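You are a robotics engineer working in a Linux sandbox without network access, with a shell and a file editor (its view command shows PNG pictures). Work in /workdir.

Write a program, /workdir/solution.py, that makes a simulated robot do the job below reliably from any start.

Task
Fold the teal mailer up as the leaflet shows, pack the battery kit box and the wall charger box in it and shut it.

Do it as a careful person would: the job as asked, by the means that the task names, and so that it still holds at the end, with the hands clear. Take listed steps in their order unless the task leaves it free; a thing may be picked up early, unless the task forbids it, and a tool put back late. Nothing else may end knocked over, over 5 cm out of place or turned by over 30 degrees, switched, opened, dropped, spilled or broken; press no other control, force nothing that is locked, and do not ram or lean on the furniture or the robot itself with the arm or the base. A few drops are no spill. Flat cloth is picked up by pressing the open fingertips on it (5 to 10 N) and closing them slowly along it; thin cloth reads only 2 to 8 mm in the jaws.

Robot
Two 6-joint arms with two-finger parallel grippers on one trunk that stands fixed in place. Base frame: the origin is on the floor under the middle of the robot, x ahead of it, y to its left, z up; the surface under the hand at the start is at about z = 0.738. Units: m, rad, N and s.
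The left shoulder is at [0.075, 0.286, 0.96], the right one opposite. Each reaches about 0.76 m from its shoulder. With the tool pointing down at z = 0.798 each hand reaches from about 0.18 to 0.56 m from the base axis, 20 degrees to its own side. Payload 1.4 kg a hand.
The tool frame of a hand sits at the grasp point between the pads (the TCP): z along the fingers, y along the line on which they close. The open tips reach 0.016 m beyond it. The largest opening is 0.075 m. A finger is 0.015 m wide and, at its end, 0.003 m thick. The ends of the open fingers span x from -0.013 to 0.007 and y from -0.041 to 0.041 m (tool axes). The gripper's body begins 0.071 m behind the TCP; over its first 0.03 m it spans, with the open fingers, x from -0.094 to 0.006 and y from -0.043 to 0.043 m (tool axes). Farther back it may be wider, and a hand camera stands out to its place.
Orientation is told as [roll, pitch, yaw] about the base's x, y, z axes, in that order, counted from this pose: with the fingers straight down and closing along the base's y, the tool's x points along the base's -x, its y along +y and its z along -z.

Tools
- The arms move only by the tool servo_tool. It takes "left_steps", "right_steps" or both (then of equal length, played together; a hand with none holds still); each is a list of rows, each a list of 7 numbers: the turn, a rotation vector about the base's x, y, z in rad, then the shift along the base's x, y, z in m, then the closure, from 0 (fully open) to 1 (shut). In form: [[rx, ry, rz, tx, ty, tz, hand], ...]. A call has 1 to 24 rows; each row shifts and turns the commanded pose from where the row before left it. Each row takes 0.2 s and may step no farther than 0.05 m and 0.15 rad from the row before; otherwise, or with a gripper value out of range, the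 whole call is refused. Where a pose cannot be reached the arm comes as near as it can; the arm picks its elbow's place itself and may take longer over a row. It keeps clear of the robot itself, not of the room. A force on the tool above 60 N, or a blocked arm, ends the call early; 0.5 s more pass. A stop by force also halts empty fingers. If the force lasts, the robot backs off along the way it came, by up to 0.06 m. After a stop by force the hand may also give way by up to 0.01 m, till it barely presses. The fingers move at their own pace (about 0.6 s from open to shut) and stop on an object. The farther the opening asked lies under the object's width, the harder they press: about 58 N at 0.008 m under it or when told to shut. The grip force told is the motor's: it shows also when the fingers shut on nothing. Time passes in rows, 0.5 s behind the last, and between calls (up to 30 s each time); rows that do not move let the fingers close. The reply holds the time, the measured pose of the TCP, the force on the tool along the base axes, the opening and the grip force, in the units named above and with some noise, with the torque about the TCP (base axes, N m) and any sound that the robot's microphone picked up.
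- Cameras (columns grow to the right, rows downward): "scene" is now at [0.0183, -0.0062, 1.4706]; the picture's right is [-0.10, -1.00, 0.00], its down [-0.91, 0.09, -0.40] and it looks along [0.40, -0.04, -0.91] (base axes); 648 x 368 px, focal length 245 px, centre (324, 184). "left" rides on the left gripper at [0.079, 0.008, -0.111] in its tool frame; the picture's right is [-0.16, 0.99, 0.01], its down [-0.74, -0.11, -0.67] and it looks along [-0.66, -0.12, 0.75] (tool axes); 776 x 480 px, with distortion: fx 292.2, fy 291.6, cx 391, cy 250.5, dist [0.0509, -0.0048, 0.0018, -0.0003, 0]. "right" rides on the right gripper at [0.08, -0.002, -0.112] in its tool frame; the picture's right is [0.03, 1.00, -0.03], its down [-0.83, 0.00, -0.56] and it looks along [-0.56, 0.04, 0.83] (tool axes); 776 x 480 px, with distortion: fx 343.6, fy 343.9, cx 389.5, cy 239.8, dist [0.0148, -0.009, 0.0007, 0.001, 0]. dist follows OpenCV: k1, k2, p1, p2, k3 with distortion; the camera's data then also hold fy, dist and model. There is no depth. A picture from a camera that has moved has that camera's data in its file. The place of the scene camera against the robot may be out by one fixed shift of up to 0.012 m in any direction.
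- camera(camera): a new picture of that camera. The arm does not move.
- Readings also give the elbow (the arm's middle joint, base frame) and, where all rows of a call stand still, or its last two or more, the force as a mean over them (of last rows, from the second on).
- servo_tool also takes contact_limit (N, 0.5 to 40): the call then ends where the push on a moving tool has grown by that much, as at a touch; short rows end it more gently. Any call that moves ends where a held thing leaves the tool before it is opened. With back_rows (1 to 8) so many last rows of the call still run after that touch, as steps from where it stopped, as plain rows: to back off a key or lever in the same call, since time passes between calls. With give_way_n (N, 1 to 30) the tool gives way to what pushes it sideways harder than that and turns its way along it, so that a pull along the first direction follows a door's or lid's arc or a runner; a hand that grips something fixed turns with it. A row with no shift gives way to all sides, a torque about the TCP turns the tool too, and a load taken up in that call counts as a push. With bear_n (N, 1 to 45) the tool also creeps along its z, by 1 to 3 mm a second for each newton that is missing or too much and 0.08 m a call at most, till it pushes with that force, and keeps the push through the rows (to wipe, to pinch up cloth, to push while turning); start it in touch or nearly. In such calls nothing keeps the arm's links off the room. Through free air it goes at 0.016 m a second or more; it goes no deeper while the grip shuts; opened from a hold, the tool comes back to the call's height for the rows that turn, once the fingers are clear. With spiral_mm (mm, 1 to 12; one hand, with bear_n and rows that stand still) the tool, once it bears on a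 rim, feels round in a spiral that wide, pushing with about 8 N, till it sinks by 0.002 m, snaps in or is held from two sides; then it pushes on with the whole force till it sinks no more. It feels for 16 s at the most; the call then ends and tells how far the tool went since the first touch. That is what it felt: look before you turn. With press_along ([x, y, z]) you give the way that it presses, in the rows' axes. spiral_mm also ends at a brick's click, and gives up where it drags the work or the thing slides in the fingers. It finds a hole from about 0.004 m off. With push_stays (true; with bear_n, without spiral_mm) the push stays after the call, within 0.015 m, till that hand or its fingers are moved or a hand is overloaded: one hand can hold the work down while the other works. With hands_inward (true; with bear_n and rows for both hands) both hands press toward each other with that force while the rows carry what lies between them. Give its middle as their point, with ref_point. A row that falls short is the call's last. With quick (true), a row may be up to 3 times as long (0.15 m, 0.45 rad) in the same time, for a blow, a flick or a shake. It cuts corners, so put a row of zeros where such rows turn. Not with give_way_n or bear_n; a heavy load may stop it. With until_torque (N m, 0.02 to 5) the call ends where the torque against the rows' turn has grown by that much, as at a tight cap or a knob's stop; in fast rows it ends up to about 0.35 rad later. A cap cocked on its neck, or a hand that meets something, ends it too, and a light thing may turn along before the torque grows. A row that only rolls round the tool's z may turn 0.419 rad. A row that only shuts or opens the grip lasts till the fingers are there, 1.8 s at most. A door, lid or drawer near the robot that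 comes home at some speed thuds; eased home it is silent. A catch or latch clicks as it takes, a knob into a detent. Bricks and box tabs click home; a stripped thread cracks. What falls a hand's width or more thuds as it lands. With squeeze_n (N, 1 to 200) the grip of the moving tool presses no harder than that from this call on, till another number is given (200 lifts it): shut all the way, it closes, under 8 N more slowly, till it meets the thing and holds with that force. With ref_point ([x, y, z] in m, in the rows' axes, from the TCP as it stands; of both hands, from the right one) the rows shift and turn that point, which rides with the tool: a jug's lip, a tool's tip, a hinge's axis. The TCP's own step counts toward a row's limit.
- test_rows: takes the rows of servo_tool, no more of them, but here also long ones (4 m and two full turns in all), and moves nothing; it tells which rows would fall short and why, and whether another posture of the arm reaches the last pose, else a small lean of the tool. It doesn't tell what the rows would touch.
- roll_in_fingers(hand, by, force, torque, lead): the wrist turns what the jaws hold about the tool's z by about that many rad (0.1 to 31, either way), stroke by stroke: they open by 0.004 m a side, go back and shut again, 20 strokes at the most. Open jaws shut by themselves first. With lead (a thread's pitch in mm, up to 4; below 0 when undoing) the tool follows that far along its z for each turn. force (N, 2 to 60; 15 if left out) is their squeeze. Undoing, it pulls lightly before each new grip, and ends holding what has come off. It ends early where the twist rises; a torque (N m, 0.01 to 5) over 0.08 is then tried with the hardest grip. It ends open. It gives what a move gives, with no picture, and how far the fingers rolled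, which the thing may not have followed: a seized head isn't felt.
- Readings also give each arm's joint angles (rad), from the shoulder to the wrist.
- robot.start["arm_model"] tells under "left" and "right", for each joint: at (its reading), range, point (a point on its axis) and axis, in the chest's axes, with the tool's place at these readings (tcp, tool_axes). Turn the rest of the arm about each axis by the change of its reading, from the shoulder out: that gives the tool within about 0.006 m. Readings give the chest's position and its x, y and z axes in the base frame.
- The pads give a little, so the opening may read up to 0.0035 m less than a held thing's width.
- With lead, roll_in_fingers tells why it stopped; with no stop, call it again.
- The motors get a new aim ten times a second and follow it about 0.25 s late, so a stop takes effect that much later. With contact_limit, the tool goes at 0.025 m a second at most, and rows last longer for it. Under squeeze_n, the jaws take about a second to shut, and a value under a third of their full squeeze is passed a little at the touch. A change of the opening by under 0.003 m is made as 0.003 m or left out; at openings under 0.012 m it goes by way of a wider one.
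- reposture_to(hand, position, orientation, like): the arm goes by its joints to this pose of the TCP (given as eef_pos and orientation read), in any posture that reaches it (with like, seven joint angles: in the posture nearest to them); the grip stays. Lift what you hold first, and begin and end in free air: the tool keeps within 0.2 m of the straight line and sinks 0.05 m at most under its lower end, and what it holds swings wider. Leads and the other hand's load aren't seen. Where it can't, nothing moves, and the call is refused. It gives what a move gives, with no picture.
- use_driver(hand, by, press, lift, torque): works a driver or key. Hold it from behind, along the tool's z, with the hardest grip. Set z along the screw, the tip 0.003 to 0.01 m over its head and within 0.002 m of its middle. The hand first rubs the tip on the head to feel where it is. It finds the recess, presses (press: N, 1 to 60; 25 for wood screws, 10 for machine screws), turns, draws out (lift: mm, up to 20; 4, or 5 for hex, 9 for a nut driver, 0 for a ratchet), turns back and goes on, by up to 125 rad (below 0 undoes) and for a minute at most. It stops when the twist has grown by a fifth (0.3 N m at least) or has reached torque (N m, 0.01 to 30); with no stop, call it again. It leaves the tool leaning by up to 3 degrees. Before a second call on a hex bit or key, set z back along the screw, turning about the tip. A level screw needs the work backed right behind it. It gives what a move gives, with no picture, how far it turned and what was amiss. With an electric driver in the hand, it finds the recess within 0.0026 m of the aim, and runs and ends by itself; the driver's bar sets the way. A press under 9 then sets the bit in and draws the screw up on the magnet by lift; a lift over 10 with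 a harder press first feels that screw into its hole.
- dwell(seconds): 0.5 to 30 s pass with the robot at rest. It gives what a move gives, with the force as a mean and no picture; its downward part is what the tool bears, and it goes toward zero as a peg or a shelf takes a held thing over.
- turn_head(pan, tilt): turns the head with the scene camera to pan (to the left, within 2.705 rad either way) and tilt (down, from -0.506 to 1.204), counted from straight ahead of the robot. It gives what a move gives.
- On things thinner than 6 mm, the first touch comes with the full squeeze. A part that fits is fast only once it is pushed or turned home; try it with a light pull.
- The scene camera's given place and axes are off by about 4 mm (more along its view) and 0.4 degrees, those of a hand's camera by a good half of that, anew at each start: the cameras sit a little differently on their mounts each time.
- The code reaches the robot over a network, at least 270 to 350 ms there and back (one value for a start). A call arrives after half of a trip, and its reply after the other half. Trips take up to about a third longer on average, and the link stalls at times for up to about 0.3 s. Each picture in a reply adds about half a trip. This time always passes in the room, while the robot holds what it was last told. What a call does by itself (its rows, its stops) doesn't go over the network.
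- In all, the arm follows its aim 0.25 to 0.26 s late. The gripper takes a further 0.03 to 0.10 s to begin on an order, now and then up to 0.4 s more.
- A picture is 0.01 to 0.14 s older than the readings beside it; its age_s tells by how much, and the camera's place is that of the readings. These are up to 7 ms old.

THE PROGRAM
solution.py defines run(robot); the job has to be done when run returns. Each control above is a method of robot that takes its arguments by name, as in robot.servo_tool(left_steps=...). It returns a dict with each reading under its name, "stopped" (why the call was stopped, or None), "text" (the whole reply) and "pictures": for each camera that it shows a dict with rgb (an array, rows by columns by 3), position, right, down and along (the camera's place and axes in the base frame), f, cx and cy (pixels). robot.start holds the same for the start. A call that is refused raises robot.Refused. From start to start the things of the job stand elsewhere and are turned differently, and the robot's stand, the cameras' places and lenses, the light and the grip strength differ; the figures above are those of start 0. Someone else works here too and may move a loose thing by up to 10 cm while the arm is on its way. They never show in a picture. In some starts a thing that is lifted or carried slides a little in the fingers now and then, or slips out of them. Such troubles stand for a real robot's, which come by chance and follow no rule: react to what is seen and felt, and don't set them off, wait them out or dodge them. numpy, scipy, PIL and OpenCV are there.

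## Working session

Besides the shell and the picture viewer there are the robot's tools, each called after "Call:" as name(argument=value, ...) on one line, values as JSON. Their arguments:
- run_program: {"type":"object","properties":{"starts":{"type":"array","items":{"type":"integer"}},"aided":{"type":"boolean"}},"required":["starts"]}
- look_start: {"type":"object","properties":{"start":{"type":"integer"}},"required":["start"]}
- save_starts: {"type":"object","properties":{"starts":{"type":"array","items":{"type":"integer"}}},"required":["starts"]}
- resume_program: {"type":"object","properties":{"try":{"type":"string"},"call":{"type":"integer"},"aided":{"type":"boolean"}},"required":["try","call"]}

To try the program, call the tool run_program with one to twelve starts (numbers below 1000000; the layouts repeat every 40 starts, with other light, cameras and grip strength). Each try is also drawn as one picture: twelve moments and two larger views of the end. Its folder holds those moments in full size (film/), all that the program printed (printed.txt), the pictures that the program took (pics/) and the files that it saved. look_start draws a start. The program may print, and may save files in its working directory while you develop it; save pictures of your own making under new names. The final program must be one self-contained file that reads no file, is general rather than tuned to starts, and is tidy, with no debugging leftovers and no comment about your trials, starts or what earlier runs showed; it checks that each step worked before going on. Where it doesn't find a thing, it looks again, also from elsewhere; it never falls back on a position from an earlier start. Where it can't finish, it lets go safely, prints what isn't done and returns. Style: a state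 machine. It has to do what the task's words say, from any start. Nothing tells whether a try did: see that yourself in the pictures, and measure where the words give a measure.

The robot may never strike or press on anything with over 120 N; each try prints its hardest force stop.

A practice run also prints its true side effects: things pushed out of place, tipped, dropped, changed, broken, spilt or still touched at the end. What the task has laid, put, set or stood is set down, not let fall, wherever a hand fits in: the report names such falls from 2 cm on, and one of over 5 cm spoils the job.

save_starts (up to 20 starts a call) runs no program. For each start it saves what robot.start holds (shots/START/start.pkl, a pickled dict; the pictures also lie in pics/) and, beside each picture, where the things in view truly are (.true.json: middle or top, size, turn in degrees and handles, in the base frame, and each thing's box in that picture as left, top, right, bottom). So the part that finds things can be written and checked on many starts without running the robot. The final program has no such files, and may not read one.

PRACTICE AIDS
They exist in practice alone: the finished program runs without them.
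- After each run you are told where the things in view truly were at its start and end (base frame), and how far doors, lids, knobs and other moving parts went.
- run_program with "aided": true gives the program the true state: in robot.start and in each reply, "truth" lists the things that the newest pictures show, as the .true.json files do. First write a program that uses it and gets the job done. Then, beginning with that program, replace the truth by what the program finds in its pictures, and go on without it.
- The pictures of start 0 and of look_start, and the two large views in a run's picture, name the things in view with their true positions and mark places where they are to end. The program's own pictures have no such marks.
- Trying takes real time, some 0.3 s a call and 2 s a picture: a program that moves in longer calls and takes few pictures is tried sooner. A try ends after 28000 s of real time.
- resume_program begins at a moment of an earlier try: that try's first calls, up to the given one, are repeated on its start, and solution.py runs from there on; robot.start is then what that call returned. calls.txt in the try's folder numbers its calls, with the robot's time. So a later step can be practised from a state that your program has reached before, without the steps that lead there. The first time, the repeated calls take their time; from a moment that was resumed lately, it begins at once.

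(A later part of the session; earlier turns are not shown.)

```bash
cd /workdir && cat src/m_job.py
```

```text
# ---------------------------------------------------------------- looking and handling

TABLE_ABOUT = 0.738


class Moved(Trouble):
    """A thing no longer lies where it was seen."""


def hidden_creases(m):
    """The creases that can hardly be seen under a side wall that is rolled over, or that the latched sides hold fast."""
    fast = ["front", "back", "left outer", "right outer"] if all(map(m.latched, HANDS)) else []
    return fast + [name for side in HANDS if m.angles[side + " outer"] > 30 for name in side_parts(side)[1 if m.rolled(side) else 3:]]


def doubts(m, changed=()):
    """How far the mailer may be off from what is known of it."""
    fast = [name for side in HANDS if m.latched(side) for name in (side + " outer", "front", "back")]
    creases = [0.5 if name in hidden_creases(m) else 12 if name in changed else 1.5 if name in fast else 6 if m.angles[name] > 6 else 2
               for name in NAMES[1:]]
    return spread(0.008, 0.05, creases, tilt=0.1 if 3 < m.angles["back"] < 35 else 0.002)


def track_mailer(views, states):
    """Fit the mailer to pictures after a step that was to lead it through these states, and may have stopped short."""
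    changed = [name for name in NAMES[1:] if np.ptp([state.angles[name] for state in states]) > 4]

    def best(guesses, *others):
        return max([*others, *(Sighting(views, guess, doubts(guess, changed)) for guess in guesses)], key=lambda s: s.score)

    def differ(a, b):
        return np.abs(a.stack - b.stack)[:, :3, :3].max() > 0.25 or np.abs(a.place - b.place)[:3, 3].max() > 0.015

    guesses = []
    for state in states[::-1]:
        rocked = [state.lying(), state.lying(state.angles["back"])] if 3 < state.angles["back"] < 70 else [state]
        guesses += [guess for guess in rocked if all(differ(guess, other) for other in guesses)]
    seen = best(guesses)
    for share, turn in ((0.5, 45), (0.35, 180)):
        if seen.share() < share:
            seen = best([search_mailer(views[-1], guess, turn) for guess in {states[0], states[-1]}], seen)
    for crease in NAMES[1:]:
        shares = [seen.share(name, unseen=crease not in changed) for name in NAMES if crease in (name, PANELS[name].parent)]
        if min(shares) < 0.4 and crease not in hidden_creases(seen.mailer):
            angle = seen.best_angle(crease)
            if abs(angle - seen.mailer.angles[crease]) > 7:
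                seen = best([seen.mailer.bent({crease: angle})], seen)
    return best([seen.mailer])


def parts(paths, first, last):
    return {path.hand: path.stops[first:last] for path in paths}


class Worker:
    """Keeps track of the mailer and the boxes, and carries motions out."""

    def __init__(self, robot):
        self.rig = Rig(robot)
        self.arms = self.rig.arms
        self.planner = Planner(self.arms)
        self.things = self.planner.things
        self.mailer = None
        self.table = None
        self.calibrated_at = None
        self.handling = None
        self.holder = None
        self.passed = []
        self.clicked = set()
        self.filled = False

    @property
    def cartons(self):
        return [self.things[name] for name in CARTONS if name in self.things]

    def plan(self, *choices, limit=0.016, tries=4):
        """Paths for the choice of motions that fits the room best."""
        fits = []
        for scatter in (0, 0.5, 0.7, 0.7)[:tries]:
            for motions in choices:
                fits.append(self.planner.fit(motions, scatter))
            paths, lack, _ = min(fits, key=lambda fit: fit[2])
            if lack < 0.004:
                break
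        if lack > limit:
            raise Trouble("there is no room for a motion")
        return paths

    def travel(self, goals, openings=None):
        """Bring the arms to these joint angles and openings, one after the other."""
        openings = dict.fromkeys(HANDS, 0.0) | (openings or {})

        def go(hand, q):
            arm = self.arms[hand]
            if np.allclose(q, arm.goal_q, atol=1e-3) and arm.opening == openings[hand]:
                return True
            room = self.planner.lacks(self.planner.bodies(hand, arm.goal_q, openings[hand]), self.mailer).max() < 0.002
            for opening in dict.fromkeys([openings[hand]] * int(room) + [arm.opening]):
                route = self.planner.route(hand, q, opening, self.mailer)
                if route:
                    self.rig.open_to(hand, opening)
                    if not opening and not arm.cargo and arm.width > 0.0012:
                        raise Trouble("the fingers have caught something")
                    self.rig.swing({hand: route})
                    self.rig.open_to(hand, openings[hand])
                    return True
            return False

        waiting = [hand for hand, q in goals.items() if not go(hand, q)]
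        if waiting and (waiting[1:] or len(goals) == 1) and not np.any(self.arms[OTHER[waiting[0]]].push):
            go(OTHER[waiting[0]], self.arms[OTHER[waiting[0]]].rest)
        if not all(go(hand, goals[hand]) for hand in waiting):
            raise Trouble("an arm finds no free way")

    def approach(self, paths):
        self.travel({path.hand: path.joints[0] for path in paths}, {path.hand: path.stops[0].opening for path in paths})

    def follow(self, path, first=1, last=None, holder=None):
        """Go along a part of a path; the holding hand braces against the push."""
        stops = path.stops[first:last]
        cuts = [0] + [k + 1 for k, stop in enumerate(stops[:-1]) if stop.exact or stop.then] + [len(stops)]
        for a, b in zip(cuts, cuts[1:]):
            moves, end = {path.hand: stops[a:b]}, stops[b - 1]
            if holder:
                held = holder.stops[-1]
                moves[holder.hand] = [replace(held, force=held.force - np.multiply(stop.force, [0.5, 0.5, 0]))
                                      for stop in stops[a:b]]
            self.passed += [stop.mailer for stop in stops[a:b]]
            self.rig.move(moves)
            if end.then:
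                getattr(self.rig, end.then)(path.hand, end)
            elif end.exact and np.any(end.force):
                self.rig.press_on(path.hand)
            elif end.exact:
                if np.linalg.norm(gap(self.arms[path.hand].tip, end.pose)[0]) > 0.011:
                    raise Trouble("something is in the way of the fingers")
                self.rig.settle([path.hand])

    def hold(self, holder):
        self.approach([holder])
        self.check_stayed()
        self.follow(holder)
        self.holder = holder.hand

    def let_go(self, holder):
        self.holder = None
        self.rig.move({holder.hand: holder.stops[-2::-1]})

    def withdraw(self):
        """Let go and draw each hand back along its fingers, as far as there is room."""
        holder, self.holder = self.holder, None
        for hand in sorted(HANDS, key=lambda hand: hand == holder):
            self.rig.relax(None if hand == holder else holder)
            arm = self.arms[hand]
            for back in (0.11, 0.08, 0.05, 0.025) if arm.tip[2, 3] < self.planner.table + 0.25 else ():
                stop = Stop(pose(0.3 * back * EZ) @ arm.goal @ pose(-0.8 * back * EZ), arm.opening)
                q, miss = arm.solve(stop.pose, arm.goal_q)
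                bodies = self.planner.bodies(hand, q, arm.opening)
                if max(miss - 0.01, 0.015 - deck_gap(bodies[1]), self.planner.lack_between(bodies, self.planner.bodies(OTHER[hand]))) < 0.005:
                    self.rig.move({hand: [stop]})
                    break

    def find_blank(self):
        """Find the flat blank from the head; the level that it lies on tells how the head's camera sits."""
        for pan in (0.1, 0.5, -0.3):
            self.rig.call("turn_head", pan=pan, tilt=1.05)
            view = self.rig.look("scene")
            view.cov = np.diag(np.repeat([0.002, 0.007], 3) ** 2)
            seen = Sighting([view], search_mailer(view, Mailer(pose([0.4, 0.1, TABLE_ABOUT]))), spread(0.01, 0.05, 0.1, 0.01))
            seen = Sighting([view], seen.mailer.lying(), spread(0.005, 0.02, 0.1, 0.01))
            if seen.share() > 0.55:
                self.rig.scene_fix = self.rig.scene_fix @ inv(view.pose) @ seen.cameras[0]
                view.pose = seen.cameras[0]
                self.mailer = Mailer(seen.mailer.lying().place)
                self.planner.table = self.mailer.place[2, 3] - HALF_CARD
                return view
        raise Trouble("the flat mailer is not to be seen")

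    def calibrate(self):
        """Learn each arm's errors from how the flat blank looks in its camera."""
        for hand, arm in self.arms.items():
            for figures in SURVEY:
                paths, lack, _ = self.planner.fit({hand: partial(survey, self.mailer, *figures)})
                if lack > 0.005:
                    continue
                self.approach(paths)
                seen = Sighting([self.rig.look(hand)], self.mailer, spread(1e-5, 1e-5, 0.01, 1e-5, 1e-5))
                if seen.counts[0] > 50 and seen.share() > 0.55:
                    arm.calibrate(seen.cameras[0], seen.cov[-6:, -6:])
            self.travel({hand: arm.rest})
            if len(arm.sightings) < 4:
                raise Trouble("a hand's camera does not find the mailer")
        self.calibrated_at = self.mailer.place

    def spot_cartons(self, views, within=0.16):
        """Note where the boxes lie, if so near to where they were; gives the names of those that no view shows."""
        missing = []
        for name in CARTONS:
            known = self.things.get(name)
            found = [(misfit, carton) for view in views for misfit, carton in search_carton(view, name, self.mailer, self.planner.table)
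                     if not known or np.linalg.norm(gap(known.place, carton.place)[0]) < within]
            if found:
                self.things[name] = min(found, key=lambda pair: pair[0])[1]
            else:
                missing.append(name)
        return missing

    def seek(self, name):
        """Look for a box with the hands' cameras, first where it was last seen."""
        spots = [self.things[name].place[:2, 3]] if name in self.things else []
        for x, y in spots + [(x, y) for y in (-0.15, -0.4, 0.1, 0.4) for x in (0.35, 0.55)]:
            hand = "right" if y < 0.15 else "left"
            with suppress(Trouble):
                self.approach(self.plan({hand: partial(look_at, self.mailer, np.array([x, y, self.planner.table]), 330, 70)}))
                if name not in self.spot_cartons([self.rig.look("scene"), self.rig.look(hand)], 0.6):
                    self.handling = None
                    return
        raise Trouble(f"the {name} is not to be found")

    def see(self):
        """See how the mailer and the boxes are now."""
        views = [self.rig.look(name) for name in (*HANDS, "scene")]
        seen = track_mailer(views, [*self.passed, self.mailer])
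        if seen.share() < 0.35:
            raise Trouble("the mailer does not look as it should")
        m = seen.mailer.lying(seen.mailer.tilt * (seen.mailer.tilt > 2))
        for side in filter(m.rolled, HANDS):
            m = m.bent(dict(zip(side_parts(side), [90] * 5 if side in self.clicked else [88, 50, 105, 90, 90])))
        self.clicked = set(filter(m.latched, HANDS))
        if len(self.clicked) == 2:
            m = m.bent({"front": 90, "back": 90})
        self.mailer = Mailer(pose((self.planner.table + HALF_CARD - m.hinge[2]) * EZ) @ m.place, m.angles)
        if not self.filled:
            self.spot_cartons(views[::-1])

    def observe(self, expected=None):
        """Step back and look."""
        self.passed.insert(0, self.mailer)
        self.mailer = expected or self.mailer
        self.approach(self.plan({hand: partial(watch, self.mailer) for hand in HANDS}, limit=0.05))
        for hand in HANDS:
            self.rig.fix_aim(hand)
        self.see()
        self.passed = []

    def check_stayed(self):
        """Make sure that nobody has moved the mailer while the arms were on their way."""
        seen = Sighting([self.rig.look("scene")], self.mailer, doubts(self.mailer))
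        shift, turn = gap(self.mailer.place, seen.mailer.place)
        if len(seen.fits) > 25 and (seen.share() < 0.35 or np.linalg.norm(shift) > 0.005 or abs(turn[2]) > 0.04):
            raise Moved("the mailer has been moved")

    def begin(self, *choices):
        paths = self.plan(*choices)
        self.approach(paths[::-1])
        self.check_stayed()
        return paths

    def pairs(self, motion, hold, hands=HANDS):
        return [{hand: partial(motion, self.mailer.lying()), OTHER[hand]: partial(hold, self.mailer)} for hand in hands]

    def fold(self, motion, hold, hands=HANDS):
        """One of these hands makes the motion while the other holds the mailer."""
        work, holder = self.plan(*self.pairs(motion, hold, hands))
        self.hold(holder)
        self.mailer = holder.stops[-1].mailer
        self.approach([work])
        self.rig.clicks = 0
        try:
            self.follow(work, holder=holder)
        finally:
            if motion is fold_side:
                self.passed.append(self.mailer.bent(dict(zip(side_parts(work.hand), SPRUNG_SIDE))))
                self.clicked |= {work.hand} if self.rig.clicks else set()
            if motion is tuck_flap:
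                self.passed.append(self.mailer.bent(MISSED_TUCK))
        self.let_go(holder)
        self.observe(work.stops[-1].mailer)

    def start_walls(self):
        """Bend the back wall's crease by swinging the base up, and the front wall's by pressing the base down again."""
        m = self.mailer.tipped(self.mailer.angles["back"])
        hands = sorted(HANDS, key=lambda hand: -m.point("front", -135, SIDE[hand] * 50)[0] + 0.005 * SIDE[hand])
        for swing, hand in product((86, 78, 70, 60), hands):
            (holder,), lack, _ = self.planner.fit({OTHER[hand]: partial(hold_back_far, m, swing=swing)})
            if lack < 0.003:
                break
        self.hold(holder)
        self.mailer = m
        work, flattener = self.plan(*self.pairs(partial(raise_front, swing=swing), partial(flatten_base, swing=swing), [hand]))
        self.approach([work])
        swung = sum(not stop.held for stop in work.stops)
        self.follow(work, last=swung)
        self.let_go(holder)
        self.mailer = flattener.stops[0].mailer
        self.approach([flattener])
        self.follow(flattener)
        self.follow(work, swung, holder=flattener)
        self.let_go(flattener)
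        self.observe(work.stops[-1].mailer)

    def slide_mailer(self, spot):
        m = self.mailer.lying()
        way = sliding_way(m, self.table, spot)
        holds = {hand: hold_rim if m.angles["lid"] > 25 else hold_wall if m.latched(hand)
                 else hold_outer if m.angles[hand + " outer"] < 20 else hold_inside for hand in HANDS}
        paths = self.begin({hand: partial(drag, hold, way) for hand, hold in holds.items()})
        self.passed += way
        self.rig.move(parts(paths, 1, 4))
        self.rig.slide(parts(paths, 4, -4))
        self.rig.move(parts(paths, -4, None))
        self.observe(way[-1])

    def reach_carton(self, hand, name, motion):
        """Bring the hand over a box and look at it from there; gives the path for where the box truly lies."""
        for _ in range(3):
            guess = self.things[name]
            path, = self.plan({hand: motion(guess)}, tries=1)
            self.approach([path])
            found, misfit = fit_carton(self.rig.look(hand), guess, self.mailer)
            if misfit > 0.3:
                break
            self.things[name] = found = found.facing(guess.heading)
            if np.linalg.norm((spot_of(found) - spot_of(guess))[:2]) < 0.012 and np.cos(found.heading - guess.heading) > 0.98:
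                return self.plan({hand: motion(found)}, tries=1)[0]
        raise Moved(f"the {name} has been moved")

    def grips(self, hand, carton, goals, height):
        """The box, turned the way that the hand takes it, and the first of the goals that it can be carried to."""
        away = carton.place[:2, 3] - SHOULDER[hand]
        ends = [end for end in map(carton.facing, (carton.heading, carton.heading + np.pi)) if end.place[:2, 0] @ unit(away) > -0.3]
        for goal in goals:
            for end in ends:
                if self.planner.fit({hand: partial(shift_carton, self.mailer, goal, height, end)})[1] < 0.005:
                    return end, goal
        return None

    def carry(self, name, goals_for, height):
        """Carry a box to the first that suits of a hand's goals; a box that can't be gripped is slid nearer first."""
        self.handling, carton = name, self.things[name]
        hands = sorted(HANDS, key=lambda hand: np.linalg.norm(carton.place[:2, 3] - SHOULDER[hand]) + 0.1 * SIDE[hand])
        for hand in hands:
            self.travel({OTHER[hand]: self.arms[OTHER[hand]].rest})
            if stretch(hand, spot_of(carton)[None])[0] < 0.1 and (grip := self.grips(hand, carton, goals_for(hand), height)):
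                self.things[name], goal = grip
                self.move_carton(hand, name, goal, height)
                break
            if stretch(hand, spot_of(carton)[None])[0] > 0 or hand == hands[-1]:
                others = taken(self.mailer, [other for other in self.cartons if other.name != name])
                goal = nearer_spot(carton, hand, self.table, others)
                self.follow(self.reach_carton(hand, name, lambda carton: partial(slide_carton, self.mailer, goal, carton)))
                self.things[name] = replace(carton, place=goal)
                break
        self.seek(name)

    def move_carton(self, hand, name, goal, height):
        rig, arm = self.rig, self.arms[hand]
        path = self.reach_carton(hand, name, lambda carton: partial(shift_carton, self.mailer, goal, height, carton))
        over, _, around, above, there = path.stops
        self.follow(path, last=3)
        rig.open_to(hand, 0, squeeze_n=12)
        carton = self.things[name]
        if abs(arm.width - carton.size[1]) > 0.008:
            raise Trouble(f"the fingers have missed the {name}")
        arm.cargo = replace(self.things.pop(name), place=inv(around.pose) @ carton.place)
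        try:
            rig.move({hand: [replace(over, opening=0)]})
            self.travel({hand: path.joints[3]})
            rig.settle([hand])
            self.check_stayed()
        except Trouble:
            if arm.width > 0.02:
                self.travel({hand: path.joints[0]})
                self.set_down(hand, around, over)
            raise
        else:
            self.set_down(hand, there, above)
        finally:
            if arm.cargo:
                self.things[name], arm.cargo = replace(carton, place=pose([*arm.tip[:2, 3], self.table.z])), None

    def set_down(self, hand, there, above):
        rig, arm = self.rig, self.arms[hand]
        rig.move({hand: [there.shifted(0.012 * EZ, opening=0, exact=False)]})
        rig.settle([hand])
        rig.move({hand: [there.shifted(-0.001 * EZ, opening=0, speed=0.03)]})
        carton, arm.cargo = arm.cargo, None
        self.things[carton.name] = replace(carton, place=there.pose @ carton.place)
        rig.open_to(hand, there.opening, squeeze_n=200)
        rig.move({hand: [above]})


# ---------------------------------------------------------------- the job

class Stuck(Exception):
    """A step has been tried too often."""


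class Job(Worker):
    """A state machine. Each state checks its step against what was last seen and names the next state;
    after anything is done to the mailer, the checks begin again from the first."""

    def __init__(self, robot):
        super().__init__(robot)
        self.tries = Counter()
        self.state = "survey"

    def count(self, step, most=4):
        self.tries[step] += 1
        if self.tries[step] > most:
            raise Stuck(f"{step} did not work")

    def attempt(self, motion, hold, side=None):
        self.count(f"{side or ''} {motion.__name__}".strip().replace("_", " "))
        self.fold(motion, hold, [side] if side else HANDS)
        return "clear"

    def packed(self, carton):
        corners = apply(inv(self.mailer.place), carton.points(FLANKS))
        return bool((np.abs(corners[..., :2]) < [0.071, 0.107]).all())

    def survey(self):
        self.count("finding the things")
        self.rig.swing({hand: [arm.rest] for hand, arm in self.arms.items()})
        view = self.find_blank()
        missing = self.spot_cartons([view])
        self.calibrate()
        for name in missing:
            self.seek(name)
        self.table = self.things["surroundings"] = Table(view, self.mailer, self.cartons)
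        return "clear"

    def clear(self):
        """Put the boxes out of the way of the folding."""
        if all(map(self.mailer.latched, HANDS)):
            return "finish" if self.mailer.closed else "place"
        zone = working_zone(self.mailer, self.table)
        for carton in sorted(self.cartons, key=lambda carton: carton.place[0, 3]):
            others = taken(self.mailer, [other for other in self.cartons if other is not carton])
            spots = partial(parking_spots, carton, table=self.table, zone=zone, others=others)
            now, best = crowding(carton, [spot_of(carton), spot_of(replace(carton, place=spots("right")[0]))], zone)
            step = f"moving the {carton.name} aside"
            if now > best + (0.04 if self.tries[step] else 0.005) and self.tries[step] < 6:
                self.count(step, 6)
                self.carry(carton.name, spots, 0.035)
                return "clear"
        return "place"

    def place(self):
        """Slide the mailer to where both hands can work on it."""
        m = self.mailer.lying()
        spot = best_spot(m, self.table)
        now, best = awkwardness(m, self.table, np.array([spot_of(m), spot]))
        if now > best + 2 and np.linalg.norm((spot - spot_of(m)) * [1, 0.6, 0.15]) > 0.008 and self.tries["sliding the mailer"] < 8:
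            self.count("sliding the mailer", 8)
            self.slide_mailer(spot)
            return "clear"
        if max(m.angles.values()) < 4 and np.linalg.norm(gap(self.calibrated_at, m.place)[0]) > 0.08:
            self.travel({hand: arm.rest for hand, arm in self.arms.items()})
            self.mailer = Mailer(m.place)
            self.calibrate()
        return "walls"

    def walls(self):
        angles = self.mailer.angles
        if angles["back"] < 3.5:
            return self.attempt(tip_base, hold_back)
        if angles["front"] < 25 or angles["back"] < 16:
            self.count("raising the front wall")
            self.start_walls()
            # A lid that has not come up was caught under the leaflet's edge.
            self.table.margin += 0.012 * (self.mailer.angles["back"] < 16)
            return "clear"
        if angles["back"] < 35:
            return self.attempt(raise_back, hold_base)
        if angles["back"] < 70 and max(angles[side + " back ear"] for side in HANDS) < 45:
            return self.attempt(crease_back, hold_side)
        if angles["front"] < 70 and max(angles[side + " front ear"] for side in HANDS) < 45:
            return self.attempt(crease_front, hold_base_rear)
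        return "ears"

    def ears(self):
        for side in HANDS:
            for ear, motion in ((" back ear", crease_back_ear), (" front ear", twist_front_ear)):
                if self.mailer.angles[side + ear] < 66 and self.mailer.angles[side + " outer"] < 20:
                    return self.attempt(motion, hold_side, side)
        return "sides"

    def sides(self):
        m = self.mailer
        for side in (side for side in HANDS if not m.latched(side)):
            outer, top, inner = (m.angles[name] for name in side_parts(side)[:3])
            tries = self.tries[f"{side} fold side"]
            if m.point(side + " inner", 0, SIDE[side] * 250)[2] - m.place[2, 3] < 0.01 + 0.004 * tries and outer < 30:
                return self.attempt(lift_side, hold_inside, side)
            if outer < 32 and top + inner > 60:
                return self.attempt(pull_side, hold_inside, side)
            for wall, motion in (("front", stand_front), ("back", stand_back)):
                if m.angles[wall] < 83 and self.tries["stand " + wall] <= tries and not m.latched(OTHER[side]):
                    self.tries["stand " + wall] += 1
                    self.fold(motion, hold_side, [side])
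                    return "clear"
            return self.attempt(fold_side, hold_inside, side)
        return "pack"

    def pack(self):
        for carton, y in zip(self.cartons, (0.033, -0.038)):
            if not self.packed(carton):
                self.count(f"packing the {carton.name}", 6)
                self.carry(carton.name, lambda hand: [self.mailer.place @ pose([0.002, y, HALF_CARD])], 0.09)
                return "clear"
        self.filled = True
        for carton in self.cartons:
            del self.things[carton.name]
        return "flaps"

    def flaps(self):
        angles = self.mailer.angles
        if angles["lid"] < 25:
            for side in HANDS:
                if angles[side + " wing"] < 38:
                    return self.attempt(twist_wing, hold_wall, side)
            if angles["flap"] < 36:
                return self.attempt(twist_flap, hold_wall)
        return "shut"

    def shut(self):
        m = self.mailer
        if m.angles["lid"] < 28:
            self.count("leading the wings in")
            paths = self.begin({hand: partial(lead_wings, m) for hand in HANDS})
            self.passed += [stop.mailer for stop in paths[0].stops]
            self.rig.move(parts(paths, 1, 2))
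            self.rig.settle(HANDS)
            self.rig.move(parts(paths, 2, None))
            self.observe(paths[0].stops[-1].mailer.bent({"lid": 45}))
            return "clear"
        return self.attempt(lift_lid if m.angles["lid"] > 58 and m.angles["flap"] < 80 else tuck_flap, hold_rim)

    def recover(self):
        """Let go, step back and look again."""
        self.count("recovering", 16)
        self.withdraw()
        if not self.table:
            return "survey"
        with suppress(Trouble):
            self.see()
        self.observe()
        if self.handling:
            self.seek(self.handling)
        return "clear"

    def finish(self):
        self.travel({hand: arm.rest for hand, arm in self.arms.items()})
        return "done"

    def give_up(self):
        with suppress(Trouble):
            self.withdraw()
            if self.mailer:
                self.finish()
        return "done"

    def step(self):
        try:
            self.state = getattr(self, self.state)()
        except Stuck as why:
            print(f"Not done: {why}, so the mailer is not folded, packed and shut.")
            self.state = "give_up"
        except Trouble as why:
            print(f"In state {self.state}: {why}")
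            self.state = "recover"


def run(robot):
    job = Job(robot)
    while job.state != "done":
        job.step()
```

```bash
cd /workdir && cat src/e_rig.py src/g_plan.py
```

```text
# ---------------------------------------------------------------- the robot as a whole

class Trouble(Exception):
    """A step did not work out."""


def attitude(heading, tilt=0.0, roll=0.0):
    """A hand's turn, in degrees: its body lies towards the heading from its tips; tilt swings the tips that way."""
    return rotv(heading * DEG * EZ) @ rotv(roll * DEG * EX) @ rotv(-tilt * DEG * EY) @ TOOL_DOWN


@dataclass
class Stop:
    """A pose of the fingertips on a path, the opening (mm) and push (N) there, and what the mailer does then.

    The fingers may touch and clasp what is named. The push acts at a point told from the fingertips."""
    pose: np.ndarray
    opening: float = 0.0
    force: tuple = (0.0, 0.0, 0.0)
    mailer: Mailer = None
    touch: tuple = ()
    clasp: tuple = ()
    speed: float = 0.08
    pause: int = 0
    exact: bool = False
    then: str = None
    held: bool = True
    at: tuple = (0.0, 0.0, 0.0)

    def shifted(self, by, **changes):
        return replace(self, pose=pose(by) @ self.pose, **changes)

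    def rows_from(self, last):
        shift, turn = gap(last.pose, self.pose)
        return 1 + int(max(np.linalg.norm(shift) / (0.2 * self.speed), np.linalg.norm(turn) / min(0.1, 1.5 * self.speed),
                           np.linalg.norm(np.subtract(self.force, last.force)) / min(4, 80 * self.speed),
                           abs(self.opening - last.opening) / 8 * (self.speed < 0.07)))


class Rig:
    """Moves the fingertips to true poses and takes pictures."""

    def __init__(self, robot):
        self.robot = robot
        self.arms = {hand: Arm(robot.start, hand) for hand in HANDS}
        self.scene_fix = np.eye(4)
        self.clicks = 0

    def call(self, name, **arguments):
        try:
            reply = getattr(self.robot, name)(**arguments)
        except self.robot.Refused as refusal:
            raise Trouble(f"a call was refused: {refusal}") from refusal
        for arm in self.arms.values():
            arm.take(reply)
        self.clicks += sum(line.count("click") for line in reply["text"].split("\n") if line.startswith("heard"))
        return reply

    def look(self, name):
        view = View(name, self.robot.camera(camera=name)["pictures"][name])
        if name == "scene":
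            view.pose = view.pose @ self.scene_fix
        else:
            arm = self.arms[name]
            arm.q = arm.solve_read(view.pose @ inv(arm.mount), arm.q)
            view.pose = arm.true_camera(arm.q, arm.way)
            doubt = np.interp(len(arm.sightings), [0, 1, 5, 7], [6, 3.5, 2.5, 1])
            view.cov = np.diag(np.repeat([0.003, 0.012], 3) * doubt) ** 2
        for hand, arm in self.arms.items():
            balls = arm.balls(arm.q, arm.width / MM)
            view.hide(np.vstack([balls[:2 * len(FINGER) + 25], balls[-6:]]) if hand == name else balls)
        return view

    def send(self, aims, **options):
        """Send one call's worth of aims. Gives how many are done, and why the call was cut short if it was."""
        rows, ends = {hand: [] for hand in aims}, [0]
        count = len(next(iter(aims.values())))
        for k in range(int(np.ceil(count / np.ceil(count / 22)))):
            gaps = {hand: gap(self.arms[hand].aim, aims[hand][k][0]) for hand in aims}
            pieces = 1 + int(max(max(np.linalg.norm(shift) / 0.048, np.linalg.norm(turn) / 0.145)
                                 for shift, turn in gaps.values()))
            if k and ends[-1] + pieces > 24:
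                break
            ends.append(ends[-1] + pieces)
            for hand, (shift, turn) in gaps.items():
                self.arms[hand].aim, opening = aims[hand][k]
                rows[hand] += [np.r_[turn / pieces, shift / pieces, np.clip(1 - opening / WIDE, 0, 1)].tolist()] * pieces
        reply = self.call("servo_tool", **{hand + "_steps": rows[hand] for hand in aims}, **options)
        why = reply["stopped"] or next((line for line in reply["text"].split("\n") if "out of reach" in line), None)
        if not why:
            return len(ends) - 1, None
        for hand in HANDS if reply["stopped"] else aims:
            self.arms[hand].aim, self.arms[hand].aim_known = read_pose(reply, hand), False
        row = re.search(r"row (\d+)", why)
        return int(np.searchsorted(ends, int(row[1]) if row else 1)) - 1, why

    def play(self, aims, **options):
        """Go through lists of aims. Card that slips from the fingers, or a row a little short, is no reason to stop."""
        hitches, carrying = 0, any(self.arms[hand].cargo for hand in aims)
        while any(aims.values()):
            done, why = self.send(aims, **options)
            if why:
                hitches += 1
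                short = re.search(r"short by ([\d.]+) m", why)
                done += bool(short)
                if hitches > 8 or not (float(short[1]) < 0.05 if short else "left the tool" in why and not carrying):
                    raise Trouble(why)
            aims = {hand: rest[done:] for hand, rest in aims.items()}

    def fix_aim(self, hand):
        """After a call that was cut short, tell the robot the hand's aim anew."""
        arm = self.arms[hand]
        turn = Rotation.from_matrix(arm.aim[:3, :3] @ TOOL_DOWN).as_euler("xyz")
        if arm.aim_known:
            return
        with suppress(Trouble):
            self.call("reposture_to", hand=hand, position=arm.aim[:3, 3].tolist(), orientation=turn.tolist(),
                      like=np.insert(arm.aim_q, 2, 0).tolist())
            arm.aim_known = True

    def move(self, paths, **options):
        """Lead the fingertips along straight lines through stops; the hands pass their k-th stops together."""
        arms = {hand: self.arms[hand] for hand in paths}
        last = {hand: Stop(arm.goal, arm.opening, arm.push) for hand, arm in arms.items()}
        rows, first = {hand: [] for hand in paths}, {hand: arm.opening for hand, arm in arms.items()}
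        for stops in zip(*paths.values()):
            stops = dict(zip(paths, stops))
            count = max(stops[hand].rows_from(last[hand]) for hand in paths)
            for hand, arm in arms.items():
                a, b = last[hand], stops[hand]
                arm.push_at = b.at
                for u in np.arange(1, count + 1) / count:
                    arm.push = (1 - u) * np.asarray(a.force) + u * np.asarray(b.force)
                    arm.opening = (1 - u) * a.opening + u * b.opening
                    rows[hand].append(arm.row_to(arm.solve(blend(a.pose, b.pose, u), arm.goal_q)[0]))
                rows[hand] += [arm.row_to(arm.goal_q)] * max(stop.pause for stop in stops.values())
            last = stops
        if any(opening != first[hand] for hand in paths for _, opening in rows[hand]):
            # The fingers answer about a row sooner than the arm.
            for hand in paths:
                aims, openings = zip(*rows[hand])
                rows[hand] = list(zip(aims + aims[-1:], (first[hand],) + openings))
        self.play(rows, **options)

    def settle(self, hands, within=0.0012, tries=3):
        """Trim the aims until the fingertips rest where they should."""
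        for _ in range(tries):
            rows = {}
            for hand in hands:
                arm = self.arms[hand]
                if np.linalg.norm(gap(arm.tip, arm.goal)[0]) > within:
                    goal = arm.goal_q
                    short = goal - arm.q
                    arm.trim += 0.8 * short * (short * arm.way > 0)
                    arm.trim += 0.5 * short * (short * arm.way <= 0)
                    arm.goal_q = goal - short * (np.abs(short) > 0.002)
                    rows[hand] = [arm.row_to(goal)]
            if not rows:
                return
            self.play(rows)

    def steady(self, hand, stop):
        self.settle([hand], 0.002)

    def press_on(self, hand, within=0.001, tries=5):
        """Push harder until the fingertips have got as far as they should against what resists them."""
        arm = self.arms[hand]
        way = unit(arm.push)
        for _ in range(tries):
            short = gap(arm.tip, arm.goal)[0] @ way
            if short < within:
                return
            stiffness = 1 / (way @ arm.compliance() @ way)
            self.move({hand: [Stop(arm.goal, arm.opening, arm.push + min(3.0, 0.3 + stiffness * short) * way)]})

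    def slide(self, paths):
        """Drag what the hands hold along these stops, and pull harder at the end until it has come all the way."""
        arms = {hand: self.arms[hand] for hand in paths}
        offsets = {hand: gap(arm.tip, arm.goal)[0] for hand, arm in arms.items()}
        self.move(paths)
        for _ in range(4):
            shorts = {hand: (gap(arm.tip, arm.goal)[0] - offsets[hand]) * [1, 1, 0] for hand, arm in arms.items()}
            if max(map(np.linalg.norm, shorts.values())) < 0.004:
                return
            self.move({hand: [Stop(arm.goal, arm.opening, arm.push + np.clip(200 * shorts[hand], -1.5, 1.5), pause=1)]
                       for hand, arm in arms.items()})

    def ratchet(self, hand, stop):
        """Squeeze again and again until the doubled wall is as thin as it should be."""
        arm, stop = self.arms[hand], replace(stop, speed=0.08)
        for _ in range(8):
            if arm.width > 0.0105:
                self.move({hand: [replace(stop, opening=arm.width / MM + 7, pause=1), stop]})
        if arm.width < 0.005:
            raise Trouble("the side wall has slipped from the fingers")

    def press_home(self, hand, stop):
        """Press as hard as the robot allows, with the fingers loose and rocked against the wall by turns, until the tabs click."""
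        arm = self.arms[hand]
        for rock in (-4, 2, -5, 5, -3):
            more = np.clip(49 - np.linalg.norm(arm.force), -4, min(6, 52 - np.linalg.norm(arm.push)))
            rocked = pose(stop.at, rotv(SIDE[hand] * rock * DEG * stop.pose[0, :3])) @ pose(np.negative(stop.at))
            self.move({hand: [replace(stop, pose=stop.pose @ rocked, opening=stop.opening + 4 * (rock < 0),
                                      force=arm.push + more * unit(arm.push))]})
            if self.clicks and rock > 0:
                return

    def relax(self, holder=None):
        """Let the arms rest where they are and open the fingers; only a hand that holds the mailer down goes on doing so."""
        for hand, arm in self.arms.items():
            arm.push, arm.trim, arm.goal_q = -10.0 * (hand == holder) * EZ, np.zeros(6), arm.q
            if not arm.cargo and arm.width > 0.001 and hand != holder:
                arm.opening = np.clip(arm.width / MM + 12, 44, WIDE)
        self.play({hand: [arm.row_to(arm.q)] * 3 for hand, arm in self.arms.items()}, squeeze_n=200)

    def open_to(self, hand, opening, **options):
        if opening != self.arms[hand].opening:
            self.arms[hand].opening = opening
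            self.play({hand: [(self.arms[hand].aim, opening)]}, **options)

    def swing(self, routes):
        """Go by the joints through these lists of joint angles, all hands in the same time."""
        ways, lengths = {}, {}
        for hand, route in routes.items():
            arm = self.arms[hand]
            knots = [arm.goal_q, *route]
            ways[hand] = np.vstack([knots[0]] + [np.linspace(a, b, 9)[1:] for a, b in zip(knots, knots[1:])])
            poses = [arm.chain(q)[0] for q in ways[hand]]
            lengths[hand] = np.cumsum([0] + [max(np.linalg.norm(shift) / 0.04, np.linalg.norm(turn) / 0.13, 1e-6)
                                             for shift, turn in map(gap, poses, poses[1:])])
        sizes = np.r_[0.3, np.ones(int(max(length[-1] for length in lengths.values()))), 0.5, 0.2, 0.06]
        rows = {}
        for hand, length in lengths.items():
            arm, rows[hand] = self.arms[hand], []
            for u in np.cumsum(sizes) / sizes.sum() * length[-1]:
                arm.trim *= 0.7
                rows[hand].append(arm.row_to(np.array([np.interp(u, length, joint) for joint in ways[hand].T])))
        self.play(rows)
        for hand in routes:
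            self.arms[hand].learn_lag()


# ---------------------------------------------------------------- keeping clear

FROM_TIP = np.hypot(*fingers(0)[:, [0, 2]].T)
COARSE = np.r_[0:len(FROM_TIP):3, -60:0]


class Picks:
    """Hands out a motion's free figures: each its usual value, moved within its range by the next deviation."""

    def __init__(self, deviations=()):
        self.deviations = deviations
        self.values = []

    def __call__(self, usual, spread):
        k = len(self.values)
        self.values.append(usual + spread * np.tanh(self.deviations[k] if k < len(self.deviations) else 0))
        return self.values[-1]


@dataclass
class Path:
    hand: str
    stops: list
    joints: list
    bodies: list
    lacks: np.ndarray
    values: list


class Planner:
    """Fits motions to the arms' reach and to the room that there is, and finds the ways between them."""

    def __init__(self, arms):
        self.arms = arms
        self.table = 0.74
        self.things = {}
        self.random = np.random.default_rng(0)

    def bodies(self, hand, q=None, opening=None, push=(0, 0, 0), at=(0, 0, 0)):
        """An arm where it truly is, and where the robot's own check for collisions has it."""
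        arm = self.arms[hand]
        if q is None:
            q, opening, push = arm.goal_q, arm.opening, arm.push
        return arm.balls(q, opening), arm.balls(q, opening, push, at)

    @staticmethod
    def lack_between(one, other):
        return 0.019 - min(ball_gap(a[COARSE], b[COARSE]) for a, b in zip(one, other))

    def lacks(self, bodies, mailer, touch=(), clasp=()):
        """How much room is lacking towards the mailer, the table, the robot's deck and the other things."""
        balls = bodies[0]
        depth = np.r_[FROM_TIP, np.full(len(balls) - len(FROM_TIP), 0.1)]
        free = 0.004 + 0.08 * np.minimum(depth, 0.1)
        near = np.minimum(free, 0.3 * (depth - 0.04))
        wanted = np.array([near - (name in clasp) if name in touch else free for name in NAMES + ["table"]])
        lack = wanted - np.vstack([mailer.gaps(balls), balls[:, 2] - balls[:, 3] - self.table])
        return np.array([lack[:-1].max(), lack[-1].max(), max(0.012 - deck_gap(balls), 0.024 - deck_gap(bodies[1])),
                         max((-thing.gap(balls + np.outer(free, [0, 0, 0, 1]))
                              for name, thing in self.things.items() if name not in touch), default=-1)])

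    def trace(self, hand, motion, deviations=(), old=None, only=None):
        """The path for these deviations; with an old path, only some of its stops are worked out anew."""
        arm, picks = self.arms[hand], Picks(deviations)
        stops = motion(picks, hand)
        found = list(zip(old.joints, old.bodies, old.lacks)) if old else [None] * len(stops)
        for k in only if old else range(len(stops)):
            stop = stops[k]
            q, beyond = arm.reach(stop.pose)
            bodies = self.bodies(hand, q, stop.opening, stop.force, stop.at)
            found[k] = q, bodies, np.r_[beyond, self.lacks(bodies, stop.mailer, stop.touch, stop.clasp)]
        joints, bodies, lacks = zip(*found)
        return Path(hand, stops, joints, bodies, np.array(lacks), picks.values)

    def lacks_of(self, paths, only=None):
        """All lacks of the paths, the last being those of the still hand at each stop of the moving one."""
        work, holder = paths[0], paths[-1]
        now = self.bodies(OTHER[work.hand])
        still = holder.bodies[-1] if paths[1:] else now
        paired = paths[1:] and len(work.stops) == len(holder.stops)
        between = np.full(len(work.stops), -1.0)
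        for k in range(len(work.stops)) if only is None else only:
            stop = work.stops[k]
            between[k] = (self.lack_between(work.bodies[k], holder.bodies[k] if paired else still if stop.held else now)
                          + 0.002 * np.hypot(*stop.force[:2]))
            if paths[1:] and stop.held and not paired:
                between[k] = max(between[k], self.lacks(still, stop.mailer, holder.stops[-1].touch)[0])
        return np.concatenate([path.lacks.ravel() for path in paths] + [between])

    def fit(self, motions, scatter=0.0, rounds=8):
        """Paths for a motion of one hand or of each; the first moves while the second stays at its end.

        Gives the paths, the largest lack of room or reach in m, and a cost."""
        def traced(x):
            paths = [self.trace(*motion, x[owner == k]) for k, motion in enumerate(motions.items())]
            return paths, self.lacks_of(paths)

        def misfit(x, lacks):
            return np.r_[np.maximum(lacks, 0) / 0.0015, x]

        counts = []
        for hand, motion in motions.items():
            motion(picks := Picks(), hand)
            counts.append(len(picks.values))
        owner = np.repeat(range(len(counts)), counts)
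        x = self.random.normal(0, scatter, len(owner))
        paths, lacks = traced(x)
        for _ in range(rounds):
            if lacks.max() < 0.001:
                break
            now, slopes = misfit(x, lacks), []
            pairs = np.flatnonzero(lacks[-len(paths[0].stops):] > -0.001)
            for k, step in zip(owner, 0.05 * np.eye(len(x))):
                path, near = paths[k], list(paths)
                only = {*np.flatnonzero(path.lacks.max(1) > -0.001), *np.minimum(pairs, len(path.stops) - 1), len(path.stops) - 1}
                near[k] = self.trace(path.hand, motions[path.hand], (x + step)[owner == k], path, only)
                slopes.append((misfit(x + step, self.lacks_of(near, pairs)) - now) / 0.05)
            slopes = np.array(slopes)
            for damping in (0.3, 3, 20, 150):
                step = np.clip(np.linalg.solve(slopes @ slopes.T + damping * np.eye(len(x)), -slopes @ now), -0.7, 0.7)
                tried = traced(x + step)
                if np.linalg.norm(misfit(x + step, tried[1])) < 0.99 * np.linalg.norm(now):
                    x, (paths, lacks) = x + step, tried
                    break
            else:
                break
        return paths, lacks.max(), np.linalg.norm(misfit(x, lacks))

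    def route(self, hand, goal, opening, mailer):
        """Joint angles to pass through on the way to the goal, or None."""
        arm, other = self.arms[hand], self.bodies(OTHER[hand])

        def bodies(q):
            balls, aimed = self.bodies(hand, q, opening)
            if arm.cargo:
                balls = np.vstack([carry(arm.true_tcp(q, arm.way) @ TIP, arm.cargo.balls()), balls])
            return balls, aimed

        def lack(bodies):
            return max(self.lacks(bodies, mailer).max(), self.lack_between(bodies, other))

        def span(a, b):
            return np.linalg.norm((a - b) * [0.45, 0.45, 0.4, 0.25, 0.2, 0.1])

        def clear(a, b):
            steps, centres = np.linspace(a, b, 2 + int(span(a, b) / 0.012)), {}
            for k in sorted(range(len(steps)), key=lambda k: -k % 4):
                there = bodies(steps[k])
                if lack(there) > max(-0.012, *(slack - 0.15 * span(steps[k], end) for end, slack in ends)):
                    return False
                centres[k] = there[0][sure, :3]
            return not any(mailer.pierced(centres[k - 1], centres[k]) for k in range(1, len(steps)))

        nodes = [arm.goal_q, goal]
        ends = [(q, max(lack(bodies(q)), 0) + 0.003) for q in nodes]
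        sure = np.all([mailer.gaps(bodies(q)[0]).min(0) > 0 for q in nodes], 0)
        if self.lack_between(self.bodies(hand, goal, opening), other) > 0.01:
            return None
        for q in nodes[:2]:
            tips = arm.true_tcp(q, arm.way) @ TIP
            for up, back, out in ((0.05, 0, 0), (0, 0.05, 0), (0.1, 0.02, 0), (0.02, 0.1, 0), (0.06, 0.03, 0.1),
                                  (0.17, 0.03, 0), (0.12, 0.03, 0.2)):
                nodes.append(arm.solve(pose([0, SIDE[hand] * out, up]) @ tips @ pose([0, 0, -back]), q, margin=0.15)[0])
        nodes.append(arm.rest)
        nodes += [np.clip(nodes[k % len(nodes)] + self.random.normal(0, 0.25, 6), arm.low + 0.15, arm.high - 0.15)
                  for k in range(34)]
        queue, reached = [(0, 0, [0])], set()
        while queue:
            _, length, way = heapq.heappop(queue)
            if way[-1] in reached or (way[1:] and not clear(nodes[way[-2]], nodes[way[-1]])):
                continue
            if way[-1] == 1:
                return [nodes[k] for k in way[1:]]
            reached.add(way[-1])
            for k in set(range(len(nodes))) - reached:
                further = length + span(nodes[way[-1]], nodes[k]) + 0.01
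                heapq.heappush(queue, (further + 1.3 * span(nodes[k], goal), further, way + [k]))
        return None
```

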